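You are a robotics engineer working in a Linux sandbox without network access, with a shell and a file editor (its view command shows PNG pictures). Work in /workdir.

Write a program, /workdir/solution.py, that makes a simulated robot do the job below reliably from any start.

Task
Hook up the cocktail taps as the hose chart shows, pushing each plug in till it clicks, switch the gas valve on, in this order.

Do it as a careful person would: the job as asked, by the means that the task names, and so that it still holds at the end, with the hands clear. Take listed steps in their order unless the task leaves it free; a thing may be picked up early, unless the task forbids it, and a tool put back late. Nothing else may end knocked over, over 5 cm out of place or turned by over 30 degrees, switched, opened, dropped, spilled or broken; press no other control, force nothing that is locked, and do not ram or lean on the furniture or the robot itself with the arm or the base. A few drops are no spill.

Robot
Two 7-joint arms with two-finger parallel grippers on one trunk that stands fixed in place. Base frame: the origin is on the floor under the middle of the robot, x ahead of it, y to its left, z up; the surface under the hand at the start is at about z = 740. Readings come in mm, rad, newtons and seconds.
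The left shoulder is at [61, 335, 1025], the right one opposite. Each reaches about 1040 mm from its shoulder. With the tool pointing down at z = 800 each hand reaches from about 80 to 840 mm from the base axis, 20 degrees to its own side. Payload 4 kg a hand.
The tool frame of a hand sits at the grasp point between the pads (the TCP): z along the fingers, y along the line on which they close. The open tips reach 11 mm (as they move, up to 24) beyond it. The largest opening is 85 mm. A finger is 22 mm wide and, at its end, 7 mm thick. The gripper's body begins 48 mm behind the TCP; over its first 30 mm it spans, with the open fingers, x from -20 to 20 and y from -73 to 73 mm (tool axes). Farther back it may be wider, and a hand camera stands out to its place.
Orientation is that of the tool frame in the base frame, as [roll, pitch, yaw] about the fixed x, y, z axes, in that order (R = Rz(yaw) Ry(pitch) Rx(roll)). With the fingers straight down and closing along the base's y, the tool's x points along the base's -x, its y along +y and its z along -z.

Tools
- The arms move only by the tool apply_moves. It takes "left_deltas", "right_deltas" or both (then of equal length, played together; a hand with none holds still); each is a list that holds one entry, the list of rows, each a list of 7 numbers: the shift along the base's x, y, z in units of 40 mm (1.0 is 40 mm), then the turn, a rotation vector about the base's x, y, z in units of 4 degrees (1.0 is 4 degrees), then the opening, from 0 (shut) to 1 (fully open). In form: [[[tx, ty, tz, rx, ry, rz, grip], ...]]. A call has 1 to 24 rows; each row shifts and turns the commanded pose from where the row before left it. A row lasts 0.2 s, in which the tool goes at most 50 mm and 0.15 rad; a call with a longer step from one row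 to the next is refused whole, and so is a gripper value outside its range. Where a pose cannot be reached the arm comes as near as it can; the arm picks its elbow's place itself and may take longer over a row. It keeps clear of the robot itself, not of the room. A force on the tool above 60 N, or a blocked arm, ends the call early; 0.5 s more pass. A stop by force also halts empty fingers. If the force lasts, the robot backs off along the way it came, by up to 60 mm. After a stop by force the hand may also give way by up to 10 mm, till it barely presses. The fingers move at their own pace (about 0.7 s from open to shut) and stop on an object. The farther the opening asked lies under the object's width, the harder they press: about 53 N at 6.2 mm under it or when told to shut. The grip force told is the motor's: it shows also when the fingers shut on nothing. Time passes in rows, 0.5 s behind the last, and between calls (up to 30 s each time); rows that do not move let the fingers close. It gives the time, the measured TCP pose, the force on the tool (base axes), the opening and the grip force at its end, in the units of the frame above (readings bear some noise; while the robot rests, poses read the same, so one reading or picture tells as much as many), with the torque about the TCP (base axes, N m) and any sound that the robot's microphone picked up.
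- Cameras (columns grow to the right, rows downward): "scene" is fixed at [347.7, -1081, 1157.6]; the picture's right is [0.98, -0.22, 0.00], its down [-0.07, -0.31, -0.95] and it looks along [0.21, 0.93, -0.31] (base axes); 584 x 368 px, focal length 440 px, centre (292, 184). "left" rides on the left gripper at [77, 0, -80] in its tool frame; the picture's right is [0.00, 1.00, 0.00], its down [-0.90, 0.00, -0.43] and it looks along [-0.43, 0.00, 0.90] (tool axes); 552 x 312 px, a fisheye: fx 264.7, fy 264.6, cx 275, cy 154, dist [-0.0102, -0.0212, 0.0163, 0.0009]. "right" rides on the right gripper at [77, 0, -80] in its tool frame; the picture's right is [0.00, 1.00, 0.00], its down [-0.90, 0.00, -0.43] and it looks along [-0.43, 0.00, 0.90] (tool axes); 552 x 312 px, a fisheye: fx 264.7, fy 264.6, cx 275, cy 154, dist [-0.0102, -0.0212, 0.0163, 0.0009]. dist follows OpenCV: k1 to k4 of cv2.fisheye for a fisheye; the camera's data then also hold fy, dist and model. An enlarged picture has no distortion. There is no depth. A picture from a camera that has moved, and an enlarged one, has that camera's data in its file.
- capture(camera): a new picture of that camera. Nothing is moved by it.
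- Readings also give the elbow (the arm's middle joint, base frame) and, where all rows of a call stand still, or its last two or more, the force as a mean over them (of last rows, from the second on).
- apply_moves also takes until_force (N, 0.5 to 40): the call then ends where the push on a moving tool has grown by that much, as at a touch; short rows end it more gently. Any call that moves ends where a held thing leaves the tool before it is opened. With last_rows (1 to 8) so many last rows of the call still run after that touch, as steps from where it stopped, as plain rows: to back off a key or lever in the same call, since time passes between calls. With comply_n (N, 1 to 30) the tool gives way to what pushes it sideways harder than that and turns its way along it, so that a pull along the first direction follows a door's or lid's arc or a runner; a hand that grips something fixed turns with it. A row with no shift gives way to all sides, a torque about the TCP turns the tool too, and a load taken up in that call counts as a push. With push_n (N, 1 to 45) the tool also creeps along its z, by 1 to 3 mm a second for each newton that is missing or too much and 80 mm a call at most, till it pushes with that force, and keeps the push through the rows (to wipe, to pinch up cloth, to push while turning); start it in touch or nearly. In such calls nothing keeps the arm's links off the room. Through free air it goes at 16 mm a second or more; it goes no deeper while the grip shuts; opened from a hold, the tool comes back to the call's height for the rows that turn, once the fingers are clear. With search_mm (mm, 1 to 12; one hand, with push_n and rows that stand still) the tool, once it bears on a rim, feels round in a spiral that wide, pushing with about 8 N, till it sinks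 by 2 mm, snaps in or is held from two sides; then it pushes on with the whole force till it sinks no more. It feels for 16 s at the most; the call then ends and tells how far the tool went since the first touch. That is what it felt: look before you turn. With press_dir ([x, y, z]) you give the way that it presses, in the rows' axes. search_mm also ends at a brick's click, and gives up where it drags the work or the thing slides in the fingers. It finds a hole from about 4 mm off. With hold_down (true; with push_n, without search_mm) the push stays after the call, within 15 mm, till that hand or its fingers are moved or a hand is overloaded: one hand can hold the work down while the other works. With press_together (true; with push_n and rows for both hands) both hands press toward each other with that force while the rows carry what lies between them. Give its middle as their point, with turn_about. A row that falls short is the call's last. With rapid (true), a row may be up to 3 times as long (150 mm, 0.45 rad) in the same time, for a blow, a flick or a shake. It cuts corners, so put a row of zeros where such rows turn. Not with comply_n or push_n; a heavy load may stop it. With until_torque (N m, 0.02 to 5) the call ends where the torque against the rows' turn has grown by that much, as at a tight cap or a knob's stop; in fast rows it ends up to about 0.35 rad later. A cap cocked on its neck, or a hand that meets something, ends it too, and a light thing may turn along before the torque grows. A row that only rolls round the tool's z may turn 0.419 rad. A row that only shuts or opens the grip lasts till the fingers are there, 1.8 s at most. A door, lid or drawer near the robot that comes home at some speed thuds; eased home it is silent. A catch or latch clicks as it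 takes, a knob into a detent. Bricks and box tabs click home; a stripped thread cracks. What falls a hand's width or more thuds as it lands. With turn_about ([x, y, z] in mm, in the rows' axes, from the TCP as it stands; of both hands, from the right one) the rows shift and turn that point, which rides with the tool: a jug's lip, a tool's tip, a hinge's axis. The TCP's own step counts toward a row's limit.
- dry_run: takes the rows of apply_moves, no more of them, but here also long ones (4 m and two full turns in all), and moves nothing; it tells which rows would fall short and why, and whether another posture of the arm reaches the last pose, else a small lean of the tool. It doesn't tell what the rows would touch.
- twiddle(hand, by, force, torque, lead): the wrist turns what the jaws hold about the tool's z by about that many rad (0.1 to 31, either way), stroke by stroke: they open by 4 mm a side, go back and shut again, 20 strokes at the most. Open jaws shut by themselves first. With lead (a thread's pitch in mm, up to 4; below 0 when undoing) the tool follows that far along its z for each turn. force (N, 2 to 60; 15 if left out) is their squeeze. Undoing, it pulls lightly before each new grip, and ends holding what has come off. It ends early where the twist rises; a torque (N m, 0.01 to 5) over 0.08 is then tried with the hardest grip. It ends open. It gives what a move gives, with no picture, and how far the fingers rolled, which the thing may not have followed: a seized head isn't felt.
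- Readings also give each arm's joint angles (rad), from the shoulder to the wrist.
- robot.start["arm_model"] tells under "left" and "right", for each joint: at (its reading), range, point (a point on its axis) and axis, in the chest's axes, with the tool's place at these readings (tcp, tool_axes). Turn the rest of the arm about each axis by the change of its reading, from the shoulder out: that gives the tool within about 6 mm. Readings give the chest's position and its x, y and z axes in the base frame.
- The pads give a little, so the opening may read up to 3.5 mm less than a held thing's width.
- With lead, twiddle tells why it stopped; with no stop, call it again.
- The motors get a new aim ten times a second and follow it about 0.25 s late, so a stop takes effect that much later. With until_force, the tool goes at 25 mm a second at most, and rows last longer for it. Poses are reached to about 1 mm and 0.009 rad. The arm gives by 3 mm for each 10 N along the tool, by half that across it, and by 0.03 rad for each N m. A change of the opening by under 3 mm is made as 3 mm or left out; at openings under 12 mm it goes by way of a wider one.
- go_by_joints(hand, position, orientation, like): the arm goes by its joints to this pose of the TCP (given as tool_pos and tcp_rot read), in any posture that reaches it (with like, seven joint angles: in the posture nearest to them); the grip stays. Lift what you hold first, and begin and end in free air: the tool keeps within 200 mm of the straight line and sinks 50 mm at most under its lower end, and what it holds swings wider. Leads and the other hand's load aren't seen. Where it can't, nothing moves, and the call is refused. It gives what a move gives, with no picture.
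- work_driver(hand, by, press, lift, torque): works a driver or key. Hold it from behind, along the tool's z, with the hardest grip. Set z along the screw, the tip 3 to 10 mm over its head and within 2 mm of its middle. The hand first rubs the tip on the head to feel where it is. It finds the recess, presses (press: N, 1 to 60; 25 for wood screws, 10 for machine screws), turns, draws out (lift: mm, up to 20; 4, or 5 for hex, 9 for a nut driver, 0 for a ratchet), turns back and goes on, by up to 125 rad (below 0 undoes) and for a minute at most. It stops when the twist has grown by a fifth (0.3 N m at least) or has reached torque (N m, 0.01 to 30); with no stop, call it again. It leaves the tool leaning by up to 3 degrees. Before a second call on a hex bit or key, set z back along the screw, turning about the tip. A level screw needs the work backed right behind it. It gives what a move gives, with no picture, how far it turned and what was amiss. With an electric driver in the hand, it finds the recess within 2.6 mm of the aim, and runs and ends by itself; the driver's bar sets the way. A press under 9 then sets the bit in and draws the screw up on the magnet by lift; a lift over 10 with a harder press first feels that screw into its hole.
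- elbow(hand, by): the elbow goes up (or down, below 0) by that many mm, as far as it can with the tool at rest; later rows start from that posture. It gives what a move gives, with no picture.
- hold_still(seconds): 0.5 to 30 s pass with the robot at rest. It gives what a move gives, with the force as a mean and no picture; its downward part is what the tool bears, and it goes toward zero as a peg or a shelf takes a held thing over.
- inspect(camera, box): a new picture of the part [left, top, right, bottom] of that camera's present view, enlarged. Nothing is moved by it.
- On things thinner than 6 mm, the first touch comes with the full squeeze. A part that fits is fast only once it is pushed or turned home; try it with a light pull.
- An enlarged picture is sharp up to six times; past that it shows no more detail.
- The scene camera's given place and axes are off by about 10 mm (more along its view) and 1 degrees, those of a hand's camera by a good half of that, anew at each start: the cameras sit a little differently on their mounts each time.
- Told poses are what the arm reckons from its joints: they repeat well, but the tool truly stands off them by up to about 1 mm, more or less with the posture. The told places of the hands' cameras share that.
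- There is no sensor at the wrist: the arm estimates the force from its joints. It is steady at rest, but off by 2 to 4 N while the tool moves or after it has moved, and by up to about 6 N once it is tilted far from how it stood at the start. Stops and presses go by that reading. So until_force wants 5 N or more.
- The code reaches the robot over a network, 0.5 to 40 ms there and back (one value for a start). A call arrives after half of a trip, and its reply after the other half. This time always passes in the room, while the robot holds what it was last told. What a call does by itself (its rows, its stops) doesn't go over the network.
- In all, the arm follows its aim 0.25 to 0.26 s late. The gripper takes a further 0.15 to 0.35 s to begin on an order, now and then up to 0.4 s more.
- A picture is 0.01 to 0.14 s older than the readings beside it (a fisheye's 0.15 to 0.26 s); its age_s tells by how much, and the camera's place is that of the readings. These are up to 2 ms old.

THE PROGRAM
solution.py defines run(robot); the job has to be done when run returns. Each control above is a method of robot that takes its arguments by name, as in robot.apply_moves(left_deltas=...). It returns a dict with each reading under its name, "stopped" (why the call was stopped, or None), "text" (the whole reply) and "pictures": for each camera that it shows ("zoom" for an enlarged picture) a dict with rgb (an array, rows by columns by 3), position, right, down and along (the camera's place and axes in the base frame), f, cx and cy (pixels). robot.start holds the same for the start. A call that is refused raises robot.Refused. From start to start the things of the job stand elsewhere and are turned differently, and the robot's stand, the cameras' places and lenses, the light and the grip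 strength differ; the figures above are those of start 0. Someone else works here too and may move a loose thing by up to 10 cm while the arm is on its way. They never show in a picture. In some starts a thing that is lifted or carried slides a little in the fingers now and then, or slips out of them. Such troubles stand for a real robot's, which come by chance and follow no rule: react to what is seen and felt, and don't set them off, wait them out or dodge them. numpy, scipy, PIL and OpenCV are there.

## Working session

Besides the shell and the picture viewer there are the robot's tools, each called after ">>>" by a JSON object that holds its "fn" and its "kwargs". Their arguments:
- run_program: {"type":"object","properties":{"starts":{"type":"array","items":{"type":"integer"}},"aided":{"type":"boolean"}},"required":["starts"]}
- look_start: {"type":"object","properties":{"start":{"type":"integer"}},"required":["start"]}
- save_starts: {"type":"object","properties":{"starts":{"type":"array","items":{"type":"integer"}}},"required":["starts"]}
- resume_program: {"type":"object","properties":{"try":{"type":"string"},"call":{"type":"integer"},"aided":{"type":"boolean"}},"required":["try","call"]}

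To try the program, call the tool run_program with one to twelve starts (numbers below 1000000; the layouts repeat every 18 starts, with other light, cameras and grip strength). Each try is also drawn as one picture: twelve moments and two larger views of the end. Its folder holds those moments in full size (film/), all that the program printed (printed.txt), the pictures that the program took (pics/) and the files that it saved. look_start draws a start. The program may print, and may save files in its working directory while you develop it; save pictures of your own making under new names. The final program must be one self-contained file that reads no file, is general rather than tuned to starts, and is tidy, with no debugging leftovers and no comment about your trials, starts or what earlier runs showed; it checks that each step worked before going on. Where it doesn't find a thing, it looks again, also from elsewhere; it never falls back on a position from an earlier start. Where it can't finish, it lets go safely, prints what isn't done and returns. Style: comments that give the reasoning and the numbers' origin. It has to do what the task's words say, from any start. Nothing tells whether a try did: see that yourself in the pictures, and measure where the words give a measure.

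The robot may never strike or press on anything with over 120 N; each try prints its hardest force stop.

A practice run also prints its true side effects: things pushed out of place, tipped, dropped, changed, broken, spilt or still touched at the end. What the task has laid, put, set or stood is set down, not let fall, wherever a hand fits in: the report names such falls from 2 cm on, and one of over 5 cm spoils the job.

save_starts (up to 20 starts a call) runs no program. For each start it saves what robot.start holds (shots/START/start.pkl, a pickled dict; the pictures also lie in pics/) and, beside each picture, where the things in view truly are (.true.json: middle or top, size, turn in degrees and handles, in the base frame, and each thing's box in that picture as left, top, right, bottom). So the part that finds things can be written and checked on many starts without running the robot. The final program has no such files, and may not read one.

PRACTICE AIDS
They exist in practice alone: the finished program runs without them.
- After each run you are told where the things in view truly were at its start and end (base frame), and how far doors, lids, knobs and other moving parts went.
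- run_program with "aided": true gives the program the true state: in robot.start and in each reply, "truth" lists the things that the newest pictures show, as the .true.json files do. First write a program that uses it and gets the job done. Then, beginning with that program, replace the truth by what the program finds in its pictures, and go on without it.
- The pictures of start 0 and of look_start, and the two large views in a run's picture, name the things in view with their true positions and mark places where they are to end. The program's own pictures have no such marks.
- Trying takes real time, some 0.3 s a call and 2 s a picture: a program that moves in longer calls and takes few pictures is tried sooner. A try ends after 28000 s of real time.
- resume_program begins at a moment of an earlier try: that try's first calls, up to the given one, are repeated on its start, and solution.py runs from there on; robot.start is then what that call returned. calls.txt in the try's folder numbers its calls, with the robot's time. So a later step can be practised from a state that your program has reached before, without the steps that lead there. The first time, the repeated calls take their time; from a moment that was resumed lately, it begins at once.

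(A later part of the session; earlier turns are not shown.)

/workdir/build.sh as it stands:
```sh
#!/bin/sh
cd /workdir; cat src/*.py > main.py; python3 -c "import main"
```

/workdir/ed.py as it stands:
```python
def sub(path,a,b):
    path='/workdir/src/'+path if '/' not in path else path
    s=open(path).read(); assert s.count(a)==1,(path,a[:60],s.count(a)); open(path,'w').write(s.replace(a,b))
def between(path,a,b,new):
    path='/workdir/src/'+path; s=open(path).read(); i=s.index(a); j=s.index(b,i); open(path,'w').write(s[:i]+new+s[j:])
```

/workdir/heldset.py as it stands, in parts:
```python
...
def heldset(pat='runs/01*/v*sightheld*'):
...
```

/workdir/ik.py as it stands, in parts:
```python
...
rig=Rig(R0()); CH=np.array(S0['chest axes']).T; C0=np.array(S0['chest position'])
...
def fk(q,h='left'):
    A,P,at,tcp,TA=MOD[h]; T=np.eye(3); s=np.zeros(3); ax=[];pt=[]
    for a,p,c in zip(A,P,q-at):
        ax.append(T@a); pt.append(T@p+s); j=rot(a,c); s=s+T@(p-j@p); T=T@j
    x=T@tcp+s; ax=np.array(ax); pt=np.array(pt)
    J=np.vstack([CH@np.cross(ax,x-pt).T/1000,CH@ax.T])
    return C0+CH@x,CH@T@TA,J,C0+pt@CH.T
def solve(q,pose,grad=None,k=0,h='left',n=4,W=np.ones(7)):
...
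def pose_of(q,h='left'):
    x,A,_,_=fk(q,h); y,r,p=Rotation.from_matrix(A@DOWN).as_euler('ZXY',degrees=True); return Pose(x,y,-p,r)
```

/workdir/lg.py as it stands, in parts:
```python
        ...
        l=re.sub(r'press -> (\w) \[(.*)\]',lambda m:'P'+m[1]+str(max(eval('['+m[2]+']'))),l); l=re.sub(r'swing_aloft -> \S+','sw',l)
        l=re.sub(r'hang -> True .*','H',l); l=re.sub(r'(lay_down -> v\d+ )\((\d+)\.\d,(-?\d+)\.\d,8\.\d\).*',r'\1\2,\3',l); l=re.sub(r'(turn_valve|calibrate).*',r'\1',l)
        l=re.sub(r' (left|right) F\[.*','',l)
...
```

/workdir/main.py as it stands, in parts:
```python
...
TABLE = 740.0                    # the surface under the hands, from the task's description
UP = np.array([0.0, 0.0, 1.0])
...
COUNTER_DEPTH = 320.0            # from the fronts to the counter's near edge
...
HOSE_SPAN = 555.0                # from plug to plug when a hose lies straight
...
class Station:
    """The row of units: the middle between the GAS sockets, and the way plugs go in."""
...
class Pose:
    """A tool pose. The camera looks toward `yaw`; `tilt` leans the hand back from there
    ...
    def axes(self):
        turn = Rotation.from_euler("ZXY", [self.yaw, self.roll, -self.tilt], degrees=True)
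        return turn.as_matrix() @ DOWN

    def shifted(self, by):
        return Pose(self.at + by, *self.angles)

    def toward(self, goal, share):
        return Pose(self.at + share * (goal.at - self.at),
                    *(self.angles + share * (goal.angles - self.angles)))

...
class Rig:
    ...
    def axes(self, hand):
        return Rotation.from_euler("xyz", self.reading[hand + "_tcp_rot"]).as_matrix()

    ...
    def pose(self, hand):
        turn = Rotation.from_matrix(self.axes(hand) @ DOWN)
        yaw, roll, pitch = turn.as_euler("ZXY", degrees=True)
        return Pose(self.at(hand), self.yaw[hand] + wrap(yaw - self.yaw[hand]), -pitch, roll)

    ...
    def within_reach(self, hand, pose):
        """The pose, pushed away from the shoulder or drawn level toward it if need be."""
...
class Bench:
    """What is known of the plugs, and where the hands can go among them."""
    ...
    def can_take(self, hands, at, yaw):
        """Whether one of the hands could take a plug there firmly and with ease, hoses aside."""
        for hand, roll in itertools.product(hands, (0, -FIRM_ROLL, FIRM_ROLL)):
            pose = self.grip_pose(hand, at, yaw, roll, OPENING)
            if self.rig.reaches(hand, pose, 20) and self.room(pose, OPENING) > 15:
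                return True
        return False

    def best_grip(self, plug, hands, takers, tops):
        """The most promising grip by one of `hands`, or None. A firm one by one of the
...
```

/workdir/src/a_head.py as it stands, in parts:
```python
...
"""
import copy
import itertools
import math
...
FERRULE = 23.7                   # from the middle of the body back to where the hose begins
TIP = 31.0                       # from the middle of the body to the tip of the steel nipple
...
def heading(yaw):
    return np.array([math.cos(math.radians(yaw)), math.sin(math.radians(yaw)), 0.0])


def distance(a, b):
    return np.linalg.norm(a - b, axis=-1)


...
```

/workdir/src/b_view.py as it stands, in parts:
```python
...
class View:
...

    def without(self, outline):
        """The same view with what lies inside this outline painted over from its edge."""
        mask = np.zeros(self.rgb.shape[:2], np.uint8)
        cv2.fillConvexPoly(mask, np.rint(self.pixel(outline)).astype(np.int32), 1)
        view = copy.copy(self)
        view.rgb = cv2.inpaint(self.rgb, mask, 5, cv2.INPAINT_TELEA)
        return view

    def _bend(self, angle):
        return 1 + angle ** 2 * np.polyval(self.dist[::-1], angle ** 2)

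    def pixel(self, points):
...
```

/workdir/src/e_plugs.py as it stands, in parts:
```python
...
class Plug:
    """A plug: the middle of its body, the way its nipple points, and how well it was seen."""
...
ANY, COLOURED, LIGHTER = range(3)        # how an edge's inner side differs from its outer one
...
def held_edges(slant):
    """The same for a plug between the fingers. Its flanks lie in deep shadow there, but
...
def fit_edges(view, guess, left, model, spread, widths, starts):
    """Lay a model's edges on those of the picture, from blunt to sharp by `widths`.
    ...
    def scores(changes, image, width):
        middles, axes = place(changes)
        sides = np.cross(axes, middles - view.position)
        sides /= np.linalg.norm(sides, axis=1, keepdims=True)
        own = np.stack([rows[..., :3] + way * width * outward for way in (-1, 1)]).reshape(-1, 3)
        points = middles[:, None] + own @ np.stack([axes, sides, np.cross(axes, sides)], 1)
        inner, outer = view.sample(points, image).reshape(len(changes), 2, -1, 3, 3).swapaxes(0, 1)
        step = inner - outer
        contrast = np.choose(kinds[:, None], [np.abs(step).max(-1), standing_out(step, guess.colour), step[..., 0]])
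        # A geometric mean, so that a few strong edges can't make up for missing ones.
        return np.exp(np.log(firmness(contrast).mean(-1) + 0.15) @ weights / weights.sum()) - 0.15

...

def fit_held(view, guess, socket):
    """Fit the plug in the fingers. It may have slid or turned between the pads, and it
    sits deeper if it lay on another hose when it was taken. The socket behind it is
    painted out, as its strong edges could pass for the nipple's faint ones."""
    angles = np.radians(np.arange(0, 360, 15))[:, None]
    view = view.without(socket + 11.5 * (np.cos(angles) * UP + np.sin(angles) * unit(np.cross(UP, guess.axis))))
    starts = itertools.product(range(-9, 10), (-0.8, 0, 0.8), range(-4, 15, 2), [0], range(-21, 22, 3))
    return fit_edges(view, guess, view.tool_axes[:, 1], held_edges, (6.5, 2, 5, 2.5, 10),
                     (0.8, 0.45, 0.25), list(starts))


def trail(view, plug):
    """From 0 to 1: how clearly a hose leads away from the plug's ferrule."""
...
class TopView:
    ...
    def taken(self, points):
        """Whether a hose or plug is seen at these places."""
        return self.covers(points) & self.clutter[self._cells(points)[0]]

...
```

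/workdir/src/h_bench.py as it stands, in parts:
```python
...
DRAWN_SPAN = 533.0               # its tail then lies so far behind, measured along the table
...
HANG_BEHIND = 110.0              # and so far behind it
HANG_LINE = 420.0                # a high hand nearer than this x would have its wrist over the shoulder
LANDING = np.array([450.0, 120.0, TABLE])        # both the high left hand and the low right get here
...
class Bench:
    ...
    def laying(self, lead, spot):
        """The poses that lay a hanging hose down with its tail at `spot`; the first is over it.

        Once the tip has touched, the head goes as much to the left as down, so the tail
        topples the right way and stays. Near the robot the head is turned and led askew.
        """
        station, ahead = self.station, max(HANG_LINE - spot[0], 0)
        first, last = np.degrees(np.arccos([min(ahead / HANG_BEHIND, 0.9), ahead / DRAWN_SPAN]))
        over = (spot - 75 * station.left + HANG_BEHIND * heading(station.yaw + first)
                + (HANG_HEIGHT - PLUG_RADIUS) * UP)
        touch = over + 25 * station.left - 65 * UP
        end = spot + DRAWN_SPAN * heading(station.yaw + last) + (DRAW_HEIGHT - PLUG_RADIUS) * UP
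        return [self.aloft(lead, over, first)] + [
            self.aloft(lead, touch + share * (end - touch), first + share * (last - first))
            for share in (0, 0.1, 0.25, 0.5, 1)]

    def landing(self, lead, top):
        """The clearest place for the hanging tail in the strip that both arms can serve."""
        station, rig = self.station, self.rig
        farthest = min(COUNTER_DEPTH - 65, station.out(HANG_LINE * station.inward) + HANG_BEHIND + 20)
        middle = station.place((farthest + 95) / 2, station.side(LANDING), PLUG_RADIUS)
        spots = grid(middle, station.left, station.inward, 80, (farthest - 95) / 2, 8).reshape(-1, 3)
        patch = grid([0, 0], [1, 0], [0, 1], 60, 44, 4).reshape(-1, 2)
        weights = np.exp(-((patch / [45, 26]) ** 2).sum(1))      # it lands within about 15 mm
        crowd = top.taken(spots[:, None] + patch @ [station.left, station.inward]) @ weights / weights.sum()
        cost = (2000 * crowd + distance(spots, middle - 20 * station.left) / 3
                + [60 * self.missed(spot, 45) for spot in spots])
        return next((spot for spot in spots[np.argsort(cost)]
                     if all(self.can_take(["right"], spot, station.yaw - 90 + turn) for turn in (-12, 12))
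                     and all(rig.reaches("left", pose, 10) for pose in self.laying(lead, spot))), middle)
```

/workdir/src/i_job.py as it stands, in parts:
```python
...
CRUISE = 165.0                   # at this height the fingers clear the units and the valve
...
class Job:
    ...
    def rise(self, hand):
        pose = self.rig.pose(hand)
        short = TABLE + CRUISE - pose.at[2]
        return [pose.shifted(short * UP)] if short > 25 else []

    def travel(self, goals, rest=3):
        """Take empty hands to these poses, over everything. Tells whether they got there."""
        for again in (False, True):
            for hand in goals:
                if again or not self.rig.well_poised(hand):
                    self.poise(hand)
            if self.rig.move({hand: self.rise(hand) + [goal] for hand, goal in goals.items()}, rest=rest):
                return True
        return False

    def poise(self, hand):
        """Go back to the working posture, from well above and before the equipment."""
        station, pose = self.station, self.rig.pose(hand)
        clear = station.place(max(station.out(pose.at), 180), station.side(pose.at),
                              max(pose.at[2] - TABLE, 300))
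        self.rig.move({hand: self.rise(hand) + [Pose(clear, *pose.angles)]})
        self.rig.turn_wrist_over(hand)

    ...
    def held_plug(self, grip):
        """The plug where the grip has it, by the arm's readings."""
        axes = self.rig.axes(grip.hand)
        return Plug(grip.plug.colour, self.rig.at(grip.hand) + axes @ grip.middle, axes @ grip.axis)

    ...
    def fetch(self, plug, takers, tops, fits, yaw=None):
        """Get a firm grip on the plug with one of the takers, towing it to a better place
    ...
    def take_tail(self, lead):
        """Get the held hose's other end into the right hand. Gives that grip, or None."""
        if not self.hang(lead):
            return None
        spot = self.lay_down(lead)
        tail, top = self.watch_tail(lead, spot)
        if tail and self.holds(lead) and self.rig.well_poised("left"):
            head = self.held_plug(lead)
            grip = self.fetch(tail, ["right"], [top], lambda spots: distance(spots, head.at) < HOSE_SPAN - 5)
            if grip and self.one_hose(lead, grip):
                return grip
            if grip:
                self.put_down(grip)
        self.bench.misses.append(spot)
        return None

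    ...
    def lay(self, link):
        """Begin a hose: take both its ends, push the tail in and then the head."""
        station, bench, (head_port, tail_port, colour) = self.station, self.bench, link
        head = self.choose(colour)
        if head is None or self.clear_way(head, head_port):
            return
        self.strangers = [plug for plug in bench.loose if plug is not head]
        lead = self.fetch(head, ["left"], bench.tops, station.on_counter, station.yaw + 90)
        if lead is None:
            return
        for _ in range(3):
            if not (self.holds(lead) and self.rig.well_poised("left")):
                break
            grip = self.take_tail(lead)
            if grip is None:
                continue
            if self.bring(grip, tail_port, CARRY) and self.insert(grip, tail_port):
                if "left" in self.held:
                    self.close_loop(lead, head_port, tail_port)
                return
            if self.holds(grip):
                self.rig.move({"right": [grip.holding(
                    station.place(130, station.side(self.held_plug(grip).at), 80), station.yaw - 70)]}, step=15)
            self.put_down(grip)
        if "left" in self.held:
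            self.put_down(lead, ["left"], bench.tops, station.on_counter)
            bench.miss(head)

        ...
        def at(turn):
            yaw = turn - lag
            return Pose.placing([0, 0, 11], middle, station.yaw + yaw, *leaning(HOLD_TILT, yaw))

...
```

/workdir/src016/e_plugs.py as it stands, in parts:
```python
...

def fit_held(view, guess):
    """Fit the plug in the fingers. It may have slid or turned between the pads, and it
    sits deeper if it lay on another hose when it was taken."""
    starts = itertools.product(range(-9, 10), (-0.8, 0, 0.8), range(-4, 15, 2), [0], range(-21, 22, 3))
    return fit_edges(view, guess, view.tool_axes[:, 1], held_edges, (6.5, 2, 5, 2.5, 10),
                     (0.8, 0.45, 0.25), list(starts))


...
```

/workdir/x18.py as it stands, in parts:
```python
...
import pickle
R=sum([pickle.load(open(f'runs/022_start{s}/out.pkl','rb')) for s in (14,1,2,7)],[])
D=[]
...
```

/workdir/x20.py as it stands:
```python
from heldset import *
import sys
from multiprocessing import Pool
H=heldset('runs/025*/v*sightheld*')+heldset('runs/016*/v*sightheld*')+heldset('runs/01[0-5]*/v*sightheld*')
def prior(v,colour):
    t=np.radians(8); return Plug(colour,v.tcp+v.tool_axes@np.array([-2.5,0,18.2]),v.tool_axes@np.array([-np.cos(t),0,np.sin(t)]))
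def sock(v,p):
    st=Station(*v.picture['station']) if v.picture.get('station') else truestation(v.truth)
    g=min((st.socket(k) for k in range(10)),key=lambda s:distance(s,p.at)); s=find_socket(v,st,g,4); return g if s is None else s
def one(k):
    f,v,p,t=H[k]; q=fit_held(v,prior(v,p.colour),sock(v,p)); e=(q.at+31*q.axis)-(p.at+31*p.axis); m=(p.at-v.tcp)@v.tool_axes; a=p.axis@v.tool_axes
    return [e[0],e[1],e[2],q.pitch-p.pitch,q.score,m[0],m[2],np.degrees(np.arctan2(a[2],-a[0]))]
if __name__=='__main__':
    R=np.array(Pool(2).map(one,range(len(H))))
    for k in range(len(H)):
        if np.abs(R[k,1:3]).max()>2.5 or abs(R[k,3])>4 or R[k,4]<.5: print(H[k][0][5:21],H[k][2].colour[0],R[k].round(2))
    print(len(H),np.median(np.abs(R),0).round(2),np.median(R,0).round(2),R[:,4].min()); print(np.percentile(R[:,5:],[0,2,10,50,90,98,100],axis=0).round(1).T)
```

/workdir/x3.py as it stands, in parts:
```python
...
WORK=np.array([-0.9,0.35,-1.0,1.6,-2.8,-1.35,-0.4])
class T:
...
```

View /workdir/v/a.png

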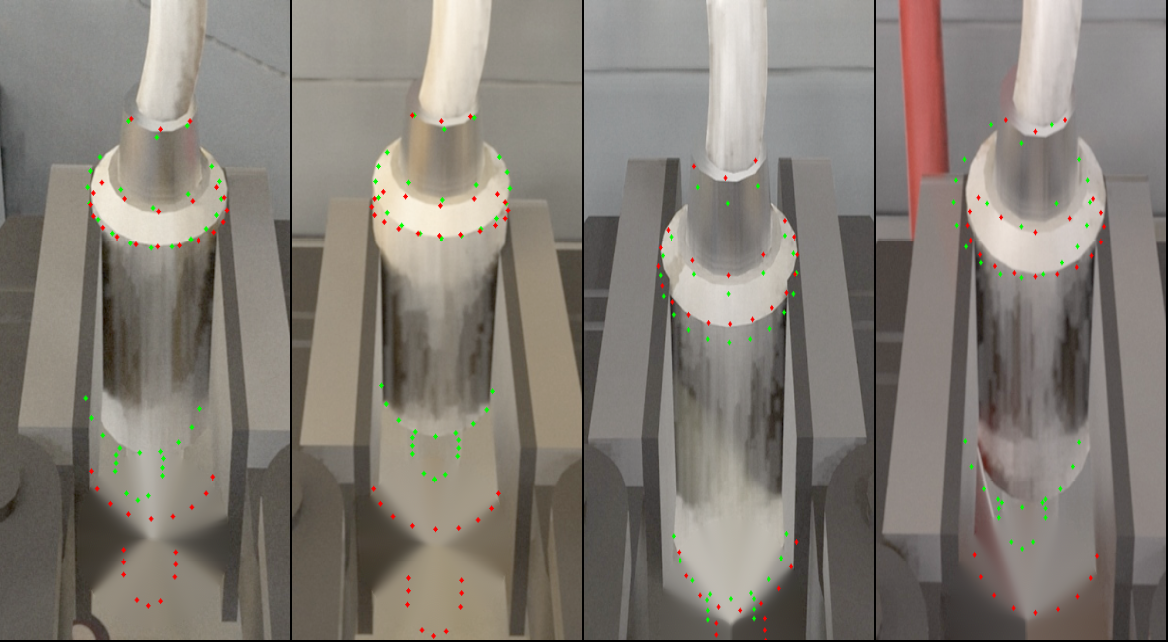

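```bash
cd /workdir && cat > e1.py <<'E'
from ed import *
between('b_view.py','    def without(self, outline):','    def _bend(','''    def without(self, outline):
        """The same view with what lies inside this outline left blank (not a number)."""
        view = copy.copy(self)
        view.rgb = self.rgb.astype(np.float32)
        cv2.fillConvexPoly(view.rgb, np.rint(self.pixel(outline)).astype(np.int32), (np.nan,) * 3)
        return view

''')
sub('e_plugs.py','step = inner - outer','step = np.nan_to_num(inner - outer)')
sub('e_plugs.py','painted out, as','blanked out, as')
sub('e_plugs.py','socket + 11.5 *','socket + 10.5 *')
E
python3 e1.py; ./build.sh; sed -i "s/+heldset('runs\/01\[0-5\]\*\/v\*sightheld\*')/+heldset('runs\/010*\/v*sightheld*')/" x20.py; ./py x20.py
```

```text
025_start31/v035 w [ -2.86  -7.44 -13.54 -16.05   0.38  -2.3   17.1    5.61]
025_start32/v019 w [  0.33  -2.1  -12.14 -12.07   0.44   2.83  17.57   8.19]
025_start32/v023 w [-1.09 -0.07  0.93 -0.18  0.47  1.45 17.97  7.79]
025_start32/v049 w [-1.4   1.27  0.49 -0.63  0.47 -2.04 18.94  5.56]
025_start32/v097 r [-2.2  -0.71  0.26 -1.64  0.49 -2.83 18.22  1.91]
016_start14/v055 w [-1.13  1.12  0.72 -0.32  0.5  -1.59 18.84 -1.29]
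016_start14/v061 w [-2.66  0.88  0.77 -0.96  0.49 -0.97 18.34  0.29]
016_start14/v074 w [  1.94   0.94 -17.66 -15.17   0.43  -0.63  17.58  -0.14]
016_start14/v084 w [-1.77  0.72  0.81 -0.49  0.48 -2.62 18.23  7.91]
016_start14/v085 w [-1.22  1.17  0.   -0.77  0.47 -0.94 17.02  7.99]
016_start14/v138 r [  0.42   0.82 -12.76 -13.41   0.41  -2.64  17.81   2.39]
016_start16/v284 r [-0.5   0.37 -0.66 -1.14  0.49 -1.87 16.39  3.91]
016_start7/v055_ r [-1.51 -0.06  0.5   0.42  0.41 -4.08 16.23  6.62]
010_start3/v028_ w [ 1.53 -0.66 -0.47  1.8   0.5  -7.72 19.06  8.02]
010_start5/v066_ w [-1.22 -0.16  1.46 -0.15  0.47  0.14 18.48  0.99]
010_start9/v034_ r [-0.43 -1.3  -8.72 -9.85  0.42 -2.74 17.14 12.89]
010_start9/v086_ w [-0.45 -1.   -0.32 -0.28  0.5  -1.16 17.87  0.09]
010_start9/v087_ w [-0.86 -0.12 -3.79 -9.35  0.45 -1.6  18.14 -1.  ]
010_start9/v096_ w [-1.5  -0.61  1.96  0.55  0.43 -3.62 16.61 14.12]
010_start9/v176_ r [ 1.56 -0.74 -4.98 -8.24  0.41 -0.42 17.79 -0.21]
138 [ 1.71  0.55  0.63  0.48  0.57  2.8  18.02  7.79] [-1.67  0.33  0.52 -0.4   0.57 -2.78 18.02  7.79] 0.38390886759616993
[[-8.1 -5.2 -3.9 -2.8 -1.2  1.   2.8]
 [16.2 16.4 17.2 18.  18.9 19.3 19.8]
 [-1.3 -0.6  2.7  7.8  8.4 14.5 17.1]]
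```

```bash
cd /workdir && cat > e1.py <<'E'
from ed import *
between('b_view.py','    def without(self, outline):','    def _bend(','')
sub('a_head.py','import copy\n','')
sub('e_plugs.py','step = np.nan_to_num(inner - outer)','step = inner - outer')
between('e_plugs.py','def fit_held(','    starts = itertools','''def fit_held(view, guess):
    """Fit the plug in the fingers. It may have slid or turned between the pads, and it
    sits deeper if it lay on another hose when it was taken."""
''')
E
python3 e1.py; ./build.sh; cat > x22.py <<'E'
from heldset import *
import sys, main
from multiprocessing import Pool
H=[h for h in heldset('runs/025*/v*sightheld*')+heldset('runs/01*/v*sightheld*')]
def prior(v,p):
    m=(p.at-v.tcp)@v.tool_axes; x=min((-6.5,-2.5,1.5),key=lambda x:abs(x-m[0])+1.2*(x!=-2.5))
    t=np.radians(8); return Plug(p.colour,v.tcp+v.tool_axes@np.array([x,0,18.2]),v.tool_axes@np.array([-np.cos(t),0,np.sin(t)]))
def base(slant): return main.held_edges(slant)
def model(wr,wf,wn,nr=5):
    def f(slant):
        edges = [([(a, 3.3 * side, 0, 0, side) for a in (26, 27.5, 29)], wn*.5, ANY) for side in (-1, 1)]
        for along, radius, arc, count, weight, kind, way in (
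                (-FERRULE, 3.8, 60, 1, wr, LIGHTER, 1), (-15.8, 4.5, 60, 1, wr, LIGHTER, -1),
                (-14.2, 7.9, 120, nr, wr, LIGHTER, 1), (15.25, 7.6, 80, 3, wf, COLOURED, 1),
                (TIP, 2.0, 50, 1, wn, ANY, 1)):
            angles = np.radians(np.linspace(-arc, arc, 3 * count)); sin, cos = np.sin(angles), np.cos(angles)
            points = np.c_[along + 0 * sin, radius * sin, radius * cos, way * math.hypot(1, slant) * cos, way * sin]
            edges += [(three, weight, kind) for three in points.reshape(count, 3, 5)]
        return edges
    return f
def one(a):
    k,(spread,mo)=a; f,v,p,t=H[k]
    starts = list(itertools.product(range(-9, 10), (-0.8, 0, 0.8), range(-4, 15, 2), [0], range(-15, 16, 3)))
    q=fit_edges(v,prior(v,p),v.tool_axes[:,1],model(*mo),spread,(0.8,0.45,0.25),starts); e=(q.at+31*q.axis)-(p.at+31*p.axis)
    return [e[0],e[1],e[2],q.pitch-p.pitch,q.score]
if __name__=='__main__':
  for o in eval(sys.argv[1]):
    R=np.array(Pool(2).map(one,[(k,o) for k in range(len(H))])); E=np.hypot(R[:,1],R[:,2])
    print(o,len(H),np.percentile(E,[50,90,97]).round(2),round(R[:,4].min(),2),[f'{H[k][0][5:8]}/{H[k][0][14:21]} {R[k,2]:.0f}' for k in np.where(E>3)[0]])
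E
./py x22.py "[((6.5,2,5,2.5,10),(1,1.5,1)),((4,2,3,2.5,7),(1,1.5,1)),((4,2,3,2.5,7),(1,1,.5)),((3,2,2.5,2,6),(1,1,.6)),((4,2,3,2.5,6),(1,1.2,.3))]"
```

```text
((6.5, 2, 5, 2.5, 10), (1, 1.5, 1)) 182 [0.88 1.59 2.09] 0.49 ['025/32/v019 10', '025/32/v023 13', '025/32/v049 12', '012/14/v034 4']
((4, 2, 3, 2.5, 7), (1, 1.5, 1)) 182 [0.8  1.46 1.94] 0.49 ['025/32/v019 10', '012/14/v034 4']
((4, 2, 3, 2.5, 7), (1, 1, 0.5)) 182 [0.84 1.57 1.88] 0.49 ['025/32/v019 10', '012/14/v034 4']
((3, 2, 2.5, 2, 6), (1, 1, 0.6)) 182 [0.83 1.53 1.92] 0.41 ['025/32/v019 10', '012/14/v034 4', '012/16/v107 -17']
((4, 2, 3, 2.5, 6), (1, 1.2, 0.3)) 182 [0.82 1.55 1.94] 0.49 ['025/32/v019 10', '012/14/v034 4']
```

```bash
cd /workdir && cat > x23.py <<'E'
from x22 import *
for f,v,p,t in H:
    if f[5:21] in ('025_start32/v019','025_start32/v023','025_start32/v049','025_start31/v035'):
        g=prior(v,p); out=[]
        for sp,st in (((4,2,3,2.5,7),list(itertools.product(range(-9, 10), (-0.8, 0, 0.8), range(-4, 15, 2), [0], range(-15, 16, 3)))),((4,2,3,2.5,7),list(itertools.product(range(-3, 4), (-0.8, 0, 0.8), range(-2, 3, 2), [0], range(-6, 7, 3))))):
            q=fit_edges(v,g,v.tool_axes[:,1],held_edges,sp,(0.8,0.45,0.25),st); e=(q.at+31*q.axis)-(p.at+31*p.axis); out+=[e.round(1),((q.at-g.at)@v.tool_axes).round(1),round(q.pitch-g.pitch),round(q.score,2)]
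        print(f[5:21],*out)
E
./py x23.py
```

```text
025_start31/v035 [ 0.   1.6 -0.2] [ 0.1 -0.1 -1.1] 3 0.52 [ 0.   1.6 -0.2] [ 0.1 -0.1 -1.1] 3 0.52
025_start32/v019 [ 1.7  0.2 10.4] [-1.8 -0.  -2.6] 15 0.49 [-0.8 -1.6  0.6] [ 2.  -0.5 -1.4] 0 0.48
025_start32/v023 [-0.5 -0.1  0.9] [ 0.4 -0.  -0.9] 1 0.53 [-0.5 -0.1  0.8] [ 0.4 -0.  -0.8] 1 0.53
025_start32/v049 [-0.3  1.2  0.1] [0.8 0.2 0.9] 3 0.55 [-0.1  1.1  0.2] [0.5 0.2 1.2] 4 0.55
```

```bash
cd /workdir && cat > e1.py <<'E'
from ed import *
between('e_plugs.py','def fit_held(','def trail(','''def fit_held(view, guess):
    """Fit the plug in the fingers. Mostly it has slid or turned but little between the pads.
    Its nipple is faint, and the socket behind may pass for it; so a place far from the
    guess, as when it lay on another hose and sits deeper, counts only on clear evidence."""
    near, far = (fit_edges(view, guess, view.tool_axes[:, 1], held_edges, (4, 2, 3, 2.5, 7), (0.8, 0.45, 0.25),
                           list(itertools.product(alongs, (-0.8, 0, 0.8), ups, [0], pitches)))
                 for alongs, ups, pitches in ((range(-3, 4), (-2, 0, 2), range(-6, 7, 3)),
                                              (range(-9, 10), range(-4, 15, 2), range(-18, 19, 3))))
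    return far if far.score > near.score + 0.06 else near


''')
E
python3 e1.py; ./build.sh; cat > x24.py <<'E'
from x22 import *
def two(k):
    f,v,p,t=H[k]; t0=time.time(); q=fit_held(v,prior(v,p)); e=(q.at+31*q.axis)-(p.at+31*p.axis); return [e[0],e[1],e[2],q.pitch-p.pitch,q.score,time.time()-t0]
if __name__=='__main__':
    R=np.array(Pool(2).map(two,range(len(H)))); E=np.hypot(R[:,1],R[:,2])
    print(len(H),np.percentile(E,[50,90,97]).round(2),np.sort(R[:,4])[:4].round(2),R[:,5].mean(),[f'{H[k][0][5:8]}/{H[k][0][14:21]} {R[k,2]:.0f}' for k in np.where(E>2.5)[0]])
E
./py x24.py; python3 lg.py 025_start24 85 140 f | cut -c1-200
```

```text
182 [0.8  1.44 1.9 ] [0.48 0.51 0.52 0.52] 0.8688617132522247 ['012/14/v034 4']
93 c38 hang True (148.7,0.5,585.7) g15.9 [-0.5,-0.1,-0.5,1.1,-3.1,-1.7,-1.6]
97 c42 REFUSED go_by_joints it found no way there; nothing moved
108 c48 swing_aloft (163.8,-162.6,600.1) y26 r-27 [2.2,-0.5,0.9,1.1,-2.5,-1.8,-1.5]
116 c50 lay_down v16 (255.0,-140.3,7.9) (148.1,381.5,100.6) [1.6,-1.1,1.7,1.6,-1.9,-1.4,-1.5]
120 c52 wt v17 <w 248,-142 y-100>
139 c57 put_down <w 91,195 y78>
139 c57 poise L
```

```bash
cd /workdir && cat > x25.py <<'E'
from x10 import *
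import re
from scipy.spatial.transform import Slerp
def stats(q0,q1):
    F=[fk(q0+s*(q1-q0)) for s in np.linspace(0,1,21)]; P=np.array([f[0] for f in F]); R=Rotation.from_matrix([f[1] for f in F])
    sl=Slerp([0,1],R[[0,20]])(np.linspace(0,1,21)); z=np.array([f[1][:,2] for f in F]); up=np.array([f[1].T@UP for f in F])
    ang=lambda a,b: np.degrees(np.arccos(np.clip(a@b,-1,1)))
    return np.round([P[:,2].min()-min(P[0,2],P[-1,2]),np.linalg.norm(P-np.linspace(P[0],P[-1],21),axis=1).max(),np.degrees((R*sl.inv()).magnitude().max()),np.minimum(ang(up,up[0]),ang(up,up[-1])).max(),np.abs(q1-q0).max()*10])
out=[]
for f in sorted(glob.glob('runs/02[15]_*/log.txt')):
    ref=0
    for l in open(f):
        if 'hang -> True' in l: q0=np.array(eval(l[l.rindex('['):])); ref=0
        if 'REFUSED' in l: ref+=1
        if 'swing_aloft' in l:
            q1=np.array(eval(l[l.rindex('['):]))
            if ref and q1[1]<0: q1=np.array([-0.89,0.24,-1.73,0.99,-2.92,-1.69,-1.19])
            out.append((ref,*stats(q0,q1),int(re.search(r' y(\d+)',l)[1])))
for o in sorted(out,key=lambda o:o[1])[:16]: print(np.array(o).astype(int))
import pickle
R=sum([pickle.load(open(f'runs/022_start{s}/out.pkl','rb')) for s in (14,1,2,7)],[]); A=np.array([stats(o['q0'],o['q']) for o in R]); print(A.min(0),A.max(0))
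E
./py x25.py
```

```text
[  1 -25  35   7   6  12  26]
[  3 -23  42   6   5  12  26]
[  1 -22  29   6   5  12  26]
[  0 -12  72   7   5  25  90]
[  0 -10  18   3   3  10  42]
[  0 -10  52   4   3  12  90]
[  1 -10  24   6   6  10  26]
[  1 -10  17   5   4  10  26]
[ 0 -8 23  3  3  8 53]
[ 0 -7 12  2  2  9 78]
[ 0 -7 20  3  2 13 55]
[ 0 -7 30  3  3  9 53]
[ 0 -6 15  3  2  9 42]
[ 0 -2  7  3  4  6 76]
[ 0  0  7  2  4  6 87]
[ 0  0  3  1  1  4 90]
[-45.   1.   0.   0.   3.] [ -0. 101.   8.   8.  23.]
```

```bash
cd /workdir && cat > x26.py <<'E'
from x3 import *
class TR:
    def __init__(s,q,k): s.q=q; s.p=pose_of(q,'right'); s.worst=0; s.k=k
    def go(s,b,step=44):
        a=s.p; n=max(math.ceil(max(distance(a.at,b.at)/step,distance(a.angles,b.angles)/7.5)),1)
        for i in range(1,n+1):
            w=rig.within_reach('right',a.toward(b,i/n)); s.q=solve(s.q,w,h='right',**{**G,'k':s.k}); x,A,_,_=fk(s.q,'right')
        s.worst=max(s.worst,distance(x,w.at)+100*Rotation.from_matrix(A@w.axes.T).magnitude()); s.p=w
def cell(a):
    x,y=a; st=Station(np.array([max(x+100,570),190,795.]),0.); b=Bench(rig,st); s=''
    for yaw in (-120,-105,-90,-75):
        t=TR(WORK.copy(),.2); t.go(Pose(np.array([st.origin[0]-223,-430,1110.]))); t.go(Pose(np.array([st.origin[0]-223,min(y-40,80),1110.]))); at=np.array([x,y,748.]); t.go(Pose(at+32*heading(yaw)+157*UP,yaw))
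        g=b.best_grip(Plug('',at,heading(yaw)),['right'],['right'],[type('N',(),dict(taken=lambda s,p:np.zeros(len(p),bool)))()])
        if not g or not g.firm: s+='-'; continue
        t.go(g.pose.shifted(-120*g.pose.axes[:,2]),30); t.go(g.pose,10); s+='X' if t.worst>5 else '.' if b.can_take(['right'],at,yaw) else ','
    return s
if __name__=='__main__':
    ys=range(0,281,40); print('   ',*[f'{y:4d}' for y in ys])
    with mp.Pool(2) as p:
        for x in range(300,621,60): print(x,*p.map(cell,[(x,y) for y in ys]))
E
./py x26.py
```

```text
       0   40   80  120  160  200  240  280
300 X... X... XX.. XX.. XX.. XX.. XX.. XX,.
360 X... X... X... X... X... X... X... ---,
420 .... X... X... X... X... X... --,. ----
480 .... .... .... X... X... -,,. ---, ----
540 .... .... .... ,... --,. ---, ---- ----
600 .... .... -,.. --,. ---- ---- ---- ----
```

```bash
cd /workdir && cat > e1.py <<'E'
from ed import *
sub('h_bench.py','np.arccos([min(ahead / HANG_BEHIND, 0.9), ahead / DRAWN_SPAN])','np.arccos([min(ahead / HANG_BEHIND, 1), ahead / DRAWN_SPAN])')
sub('h_bench.py','''        farthest = min(COUNTER_DEPTH - 65, station.out(HANG_LINE * station.inward) + HANG_BEHIND + 20)
''','''        # Farther out the head would have to be turned by over 50 degrees, to the end of joint 5.
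        farthest = min(COUNTER_DEPTH - 65, station.out(HANG_LINE * station.inward) + 0.72 * HANG_BEHIND)
''')
sub('i_job.py','''        pose = self.rig.pose(hand)
        short = TABLE + CRUISE - pose.at[2]
        return [pose.shifted(short * UP)] if short > 25 else []
''','''        pose = self.rig.pose(hand)
        short = TABLE + CRUISE - pose.at[2]
        return pose.shifted(short * UP) if short > 25 else pose
''')
sub('i_job.py','{hand: self.rise(hand) + [goal] for','{hand: [self.rise(hand), goal] for')
sub('i_job.py','{hand: self.rise(hand) + [Pose(clear, *pose.angles)]}','{hand: [self.rise(hand), Pose(clear, *pose.angles)]}')
sub('i_job.py','''        lead = self.fetch(head, ["left"], bench.tops, station.on_counter, station.yaw + 90)
        if lead is None:
            return
''','''        lead = self.fetch(head, ["left"], bench.tops, station.on_counter, station.yaw + 90)
        if lead is None:
            return
        bench.loose.remove(head)
''')
sub('i_job.py','''            head = self.held_plug(lead)
            grip = self.fetch(tail, ["right"], [top], lambda spots: distance(spots, head.at) < HOSE_SPAN - 5)
''','''            head, station = self.held_plug(lead), self.station
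            grip = self.fetch(tail, ["right"], [top], lambda spots: (
                distance(spots, head.at) < HOSE_SPAN - 5) & ((spots - LANDING) @ station.left < 80), station.yaw - 85)
''')
E
python3 e1.py; ./build.sh; cat mock.py | head -150
```

```text
"""Kinematic stand-in for the robot, to exercise the control flow offline."""
import sys, random, traceback, main, dev
from tl import *
class Refused(Exception): pass
class Mock:
    Refused=Refused
    def __init__(s,lay,p,seed):
        s.p=p; s.rnd=random.Random(seed); s.start=L(f'shots/{lay}/start.pkl'); T=starttruth(lay); s.st=truestation(T)
        P=true_plugs(T); s.plugs=[]
        for q in P:
            side=s.st.side(q['c']); yaw=q['yaw'] if q['yaw'] is not None else (90 if side>-340 else -90)
            s.plugs.append(Plug(q['colour'],q['c']-2.5*heading(yaw),heading(yaw),.8))
        s.mate={}; s.seat={}
        for c in('red','white'):
            H=[q for q in s.plugs if q.colour==c and q.axis[1]>0]; Tl=[q for q in s.plugs if q.colour==c and q.axis[1]<0]
            for i,j in zip(*linear_sum_assignment([[abs(distance(a.at,b.at)-545) for b in Tl] for a in H])): s.mate[H[i]]=Tl[j]; s.mate[Tl[j]]=H[i]
        s.at={h:s.st.place(223,LOOKOUT_SIDES[h],370) for h in HANDS}; s.R={h:DOWN.copy() for h in HANDS}; s.gap={h:85. for h in HANDS}; s.hold={}; s.t=0; s.near=1e9
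    def reply(s,stopped=None,text=''):
        r=dict(s.start); r.update(stopped=stopped,text=text,time_s=s.t)
        for h in HANDS: r.update({h+'_tool_pos':s.at[h].copy(),h+'_tcp_rot':Rotation.from_matrix(s.R[h]).as_euler('xyz'),h+'_finger_gap':s.gap[h],h+'_joint angles':[0,1,-1,1,-2,-1,0]})
        return r
    def drop(s,h):
        q=s.hold.pop(h)[0]
        if q not in s.seat: q.at=np.array([*q.at[:2],748.]); q.axis=heading(q.yaw)
    def apply_moves(s,until_force=None,**k):
        rows={h:k[h+'_deltas'][0] for h in HANDS if h+'_deltas' in k}; n={len(r) for r in rows.values()}; assert len(n)==1; n=n.pop(); assert 1<=n<=24; s.t+=.5; text=''
        for i in range(n):
            dt=.2
            for h,r in rows.items():
                d=np.array(r[i][:3])*40; w=np.radians(r[i][3:6])*4; g=r[i][6]*85
                assert np.linalg.norm(d)<=50 and np.linalg.norm(w)<=.15,(d,w)
                if until_force: dt=max(dt,np.linalg.norm(d)/25)
                if h in s.hold and g>0: s.drop(h)
                if g==0 and s.gap[h]>17:
                    s.gap[h]=0.; tip=s.at[h]+17*s.R[h][:,2]
                    for q in s.plugs:
                        a=(tip-q.at)@q.axis
                        if abs(a)<36 and np.linalg.norm(np.cross(tip-q.at,q.axis))<7 and s.rnd.random()>s.p:
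                            s.hold[h]=(q,(q.at-s.at[h])@s.R[h],q.axis@s.R[h]); s.gap[h]=15.5 if abs(a)<16 else 8.; s.seat.pop(q,None); break
                elif g>0: s.gap[h]=g
                s.at[h]=s.at[h]+d; s.R[h]=Rotation.from_rotvec(w).as_matrix()@s.R[h]
                assert s.at[h][2]>755,s.at[h]
                if h in s.hold:
                    q,m,a=s.hold[h]; q.at=s.at[h]+s.R[h]@m; q.axis=s.R[h]@a; o=s.mate[q]; D=distance(q.at,o.at)
                    if s.rnd.random()<s.p/60 and q not in s.seat: s.drop(h); s.gap[h]=0.; return s.reply('left the tool','stopped: held thing left the tool')
                    fixed=o in s.seat or any(x[0] is o for x in s.hold.values())
                    if q.at[2]>740+527 and not fixed: o.at=np.array([*(q.at-110*heading(q.yaw)+[0,55,0])[:2],748.]); o.axis=-heading(90)
                    elif D>(563 if fixed else 556):
                        if not fixed: o.at=q.at+unit(o.at-q.at)*556; o.at[2]=748; o.axis=heading(Plug('',0,unit(o.at-q.at)).yaw)
                        elif until_force and d@(q.at-o.at)>0: return s.reply('touch')
                        elif D>580: print('OVERSTRETCH',D)
                    if s.st.out(q.at)<16.5 and d@s.st.inward>0:
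                        port=[p for p in range(10) if distance(s.st.socket(p)-16*s.st.inward,q.at)<4]
                        if port and s.rnd.random()>s.p: s.seat[q]=port[0]; text='heard: snap'
                        s.at[h]=s.at[h]-d
                        return s.reply('touch',text)
            s.t+=dt; D=distance(s.at['left'],s.at['right']); s.near=min(s.near,D)
            if D<330 and dev.LOG and not dev.LOG.closed and i==n-1: dev.log('NEAR',round(D),*map(dev.fmt,s.at.values()))
        return s.reply(None,text)
    def capture(s,**k): pass
    inspect=hold_still=dry_run=capture
    def elbow(s,**k): return s.reply()
    def go_by_joints(s,hand,position,orientation,like):
        if hand in s.hold:
            s.at[hand]=np.array(position); s.R[hand]=R_of(orientation); s.t+=3
        return s.reply()
def go(lay,p,seed):
    global M
    M=Mock(lay,p,seed); dev.S['calls']=0
    r=M; main.run(r) if len(eval(sys.argv[1]))>1 else dev.run(r)
    ok=len(M.seat)==10 and all((min(M.seat[q],M.seat[M.mate[q]]),max(M.seat[q],M.seat[M.mate[q]]),q.colour) in LINKS for q in M.seat)
    print(lay,'ok' if ok else 'FAIL',round(M.t),'near',round(M.near))
LINKS=[(0,2,'red'),(1,4,'red'),(3,6,'white'),(5,9,'white'),(7,8,'white')]
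class V0:
    def __init__(s,h): s.hand=h; s.tcp=M.at[h]; s.tool_axes=M.R[h]; s.picture={'rgb':np.zeros((2,2,3),np.uint8)}
class T0(TopView):
    def __init__(s,view,mid,hl,hd,st): s.view,s.mid,s.hl,s.hd=view,mid,hl,hd
    def taken(s,pts): return np.zeros(pts.shape[:-1],bool)
    def plugs(s,c,most,behind): return [Plug(c,q.at.copy(),q.axis.copy(),M.rnd.choice([.8,.8,.65])) for q in M.plugs if q.colour==c and q.at[2]<760 and abs(q.at[1]-s.mid[1])<s.hl and abs(q.at[0]-s.mid[0])<s.hd and M.rnd.random()>M.p]
def fu(s): s.station=M.st; s.rig.reading=M.reply()
def rl(s): s.links=LINKS
Job.find_units=fu; Job.read_links=rl; Job.calibrate=lambda s:None; Rig.zoom=lambda s,h,p:V0(h); main.TopView=T0
main.fit_lying=lambda v,g:Plug(g.colour,g.at,g.axis,.72 if any(distance(q.at,g.at)<5 for q in M.plugs) else .3)
main.fit_held=lambda v,g:Plug(g.colour,g.at,g.axis,.7); main.find_socket=lambda *a:None
main.seated_plug=lambda v,st,port,c:Plug(c,st.socket(port)-(16 if M.rnd.random()>M.p/4 else 21)*st.inward,st.inward,.6)
def fh(v,st): M.v=getattr(M,'v',-90)+90; return st.place(*HANDLE_PLACE),M.v
main.find_handle=fh
def rake(s,h,plug,f=Job.rake):
    f(s,h,plug)
    if s.bench.rake_pose(h,plug,-1):
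        for q in M.plugs:
            if distance(q.at,plug.at)<10: q.at=q.at-55*M.st.inward
Job.rake=rake
import os; os.makedirs('/tmp/mk',exist_ok=True)
if not os.path.exists('/tmp/mk/shots'): os.symlink('/workdir/shots','/tmp/mk/shots')
os.chdir('/tmp/mk')
for lay in eval(sys.argv[1]): go(lay,float(sys.argv[2]),lay+(int(sys.argv[3]) if len(sys.argv)>3 else 0))
```

```bash
cd /workdir && sed -i 's/turned by over 50 degrees, to the end of joint 5/turned by over 45 degrees, near the end of joint 5/' src/h_bench.py && ./build.sh && (./py mock.py "range(18)" 0 1 2>&1 | grep -v "^All" | tr '\n' ';' & ./py mock.py "range(18)" 0.08 100 2>&1 | grep -v "^All" | cut -c1-150 | tr '\n' ';' > /tmp/m2; wait; echo; cat /tmp/m2)
```

```text
0 ok 587 near 418;1 ok 635 near 418;2 ok 668 near 405;3 ok 643 near 418;4 ok 647 near 414;5 ok 641 near 418;6 ok 605 near 418;7 ok 608 near 417;8 ok 593 near 418;9 ok 632 near 418;10 ok 631 near 418;11 ok 632 near 418;12 ok 620 near 418;13 ok 607 near 418;14 ok 642 near 417;15 ok 613 near 417;16 ok 632 near 418;17 ok 608 near 418;
0 ok 721 near 414;1 ok 699 near 414;2 ok 718 near 405;3 ok 759 near 414;4 ok 1077 near 404;5 ok 736 near 418;6 ok 801 near 232;Stopped: the hose from SOUR OUT to CHILLER IN can't be hooked up;Not done: plug into GAS A, plug into GAS B, plug into SOUR GAS, plug into SOUR OUT, plug into HIGHBALL GAS, plug into CHILLER IN, gas valve on;7 FAIL 965 near 415;8 ok 702 near 414;9 ok 929 near 238;10 ok 827 near 199;11 ok 667 near 418;12 ok 671 near 201;13 ok 779 near 195;14 ok 663 near 413;15 ok 814 near 354;16 ok 757 near 418;17 ok 727 near 418;
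```

```bash
cd /workdir && ./py mock.py "[7]" 0.08 100 >/dev/null; python3 lg.py /tmp/mk/log.txt 330 760 | sed -E 's/sw y[-0-9]+ r[-0-9]+ \[[^]]*\] \| //g; s/ s0\.6[0-9]//g' | cut -c1-520 | head -9; for l in 6 10 13; do ./py mock.py "[$l]" 0.08 100 >/dev/null; echo == $l; grep -m1 -B4 -A2 NEAR /tmp/mk/log.txt | cut -c1-150; done
```

```text
337 put_down <w 170,-0>
341 survey v51 <r 46,-434> <r 58,116 y91> <r 181,-131 y101> <r 75,-671 y-80> <w 168,-193 y102> <w 150,-152 y84> | 350 cl [L a-2.0 o23 firm r0 c13] T 15.5 | 381 H | 391 399 lay_down v53 194,-218 | 402 wt v55 <w 194,-219> | 412 cl [R a-2.0 o23 firm r0 c13] T 15.5
446 hook_up (3 6 white)
450 survey v63 <r 46,-434> <r 181,-131 y101> <r 75,-671 y-80> <r 58,116 y91> <w 170,-0> <w 168,-193 y102> | 460 cl [L firm r0 c1] T 15.5 | 476 put_down <r 180,90> | 476 clear_way True
480 survey v69 <r 180,90> <r 46,-434> <r 108,-459 y-83> <r 58,116 y91> <w 170,-0> <w 168,-193 y102> | 490 cl [L firm r0 c2] T 15.5 | 495 put_down <w 164,-165 y100> | 495 clear_way True
499 survey v75 <r 58,116 y91> <r 46,-434> <r 108,-459 y-83> <r 180,90> <w 170,-0> <w 164,-165 y100> | 512 cl [L firm r0 c1] False gap 31.0 | 512 clear_way True
516 survey v83 <r 58,116 y91> <r 180,90> <r 46,-434> <r 108,-459 y-83> <w 170,-0> <w 164,-165 y100> | 526 cl [L a-6 o23 firm r0 c7] T 15.5 | 530 put_down <w 164,-165 y100> | 530 clear_way True
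535 survey v90 <r 180,90> <r 46,-434> <r 58,116 y91> <r 108,-459 y-83> <w 170,-0> <w 164,-165 y100> | 545 cl [L a-6 o23 firm r0 c7] T 15.5 | 549 put_down <w 164,-165 y100> | 549 clear_way True
553 survey v96 <r 46,-434> <r 108,-459 y-83> <r 180,90> <w 170,-0> <w 164,-165 y100> | 564 cl [L a-6 o23 firm r0 c7] T 15.5 | 568 put_down <w 164,-165 y100> | 568 clear_way True
== 6
  486 c173  hang -> True (150.5,120.0,585.0) g15.5 [0,1,-1,1,-2,-1,0]
  496 c177  swing_aloft -> (138.6,-237.3,599.3) y90 r-30 [0,1,-1,1,-2,-1,0]
  496 c178  ! stopped: held thing left the tool left F[0.0, 0.0, 0.0] g0.0
  499 c178  lay_down -> v56 (130.4,-268.0,8.0) (130.4,-103.9,427.6) [0,1,-1,1,-2,-1,0]
  499 c179  NEAR 232 (130.4,-108.3,444.1) (223.0,-308.0,370.0)
  502 c179  watch_tail -> v58 None
  502 c180  NEAR 232 (130.4,-108.3,444.1) (223.0,-308.0,370.0)
== 10
  277 c101  hang -> True (140.0,-0.0,585.0) g15.5 [0,1,-1,1,-2,-1,0]
  287 c105  swing_aloft -> (182.5,-55.3,599.7) y90 r-27 [0,1,-1,1,-2,-1,0]
  287 c106  ! stopped: held thing left the tool left F[0.0, 0.0, 0.0] g0.0
  288 c106  lay_down -> v42 (175.0,-86.0,8.0) (175.0,35.5,465.4) [0,1,-1,1,-2,-1,0]
  288 c107  NEAR 199 (175.0,31.2,481.9) (223.0,-126.0,370.0)
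  292 c107  watch_tail -> v43 <w 175,-87 y-90 s0.80>
  292 c108  NEAR 199 (175.0,31.2,481.9) (223.0,-126.0,370.0)
== 13
  363 c124  hang -> True (140.0,-0.0,585.0) g15.5 [0,1,-1,1,-2,-1,0]
  373 c128  swing_aloft -> (184.0,-155.3,598.8) y90 r-33 [0,1,-1,1,-2,-1,0]
  373 c129  ! stopped: held thing left the tool left F[0.0, 0.0, 0.0] g0.0
  374 c129  lay_down -> v42 (175.0,-186.0,8.0) (175.0,-78.7,478.0) [0,1,-1,1,-2,-1,0]
  374 c130  NEAR 195 (176.7,-83.0,494.4) (223.0,-226.0,370.0)
  377 c130  watch_tail -> v44 <w 175,-187 y-90 s0.80>
  377 c131  NEAR 195 (176.7,-83.0,494.4) (223.0,-226.0,370.0)
```

```bash
cd /workdir && ./py mock.py "[7]" 0.08 100 >/dev/null; python3 lg.py /tmp/mk/log.txt 0 340 | sed -E 's/sw y[-0-9]+ r[-0-9]+ \[[^]]*\] \| //g; s/ s0\.6[0-9]//g; s/<r [^>]*> ?//g' | cut -c1-700
```

```text
0 calibrate
0 hook_up (5 9 white)
1 survey v7 <w 227,-16 y99> <w 281,-17 y91> <w 237,-147 y97> <w 144,-560 y-81> <w 169,-694 y-83> <w 271,-568 y-88> | 14 cl [L firm r0 c1] False gap 31.0
18 survey v14 <w 281,-17 y91> <w 237,-147 y97> <w 169,-694 y-83> <w 144,-560 y-81> <w 271,-568 y-88> | 28 cl [L firm r5 c3] T 15.5 | 58 H | 65 ! stopped: held thing L the tool | 67 75 lay_down v16 162,-186 | 78 wt v17 <w 162,-206> | 80 put_down <w 151,347 y89>
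84 survey v23 <w 227,-16 y99> <w 237,-147 y97> <w 162,-206> <w 169,-694 y-83> <w 144,-560 y-81> | 94 cl [L firm r0 c1] T 15.5 | 125 H | 134 142 lay_down v25 194,-218 | 145 wt v27 <w 194,-219> | 155 cl [R a-2.0 o23 firm r0 c5] T 15.5 | 159 ! stopped: held thing L the tool
182 survey v34 <w 227,-16 y99> <w 168,-193 y102> <w 144,-560 y-81> <w 150,-152 y84> | 182 finish 5 9 white | 191 cl [R firm r0 c1] T 15.5
204 hook_up (7 8 white)
207 survey v42 <w 227,-17 y99> <w 168,-193 y102> <w 150,-152 y84> | 217 cl [L a-6 o23 firm r0 c7] T 15.5 | 245 hang False (145.2,0.0,427.1) g15.5 [0,1,-1,1,-2,-1,0] | 280 hang False (139.9,0.0,427.1) g15.5 [0,1,-1,1,-2,-1,0] | 314 hang False (134.7,0.0,427.1) g15.5 [0,1,-1,1,-2,-1,0] | 337 put_down <w 170,-0>
```

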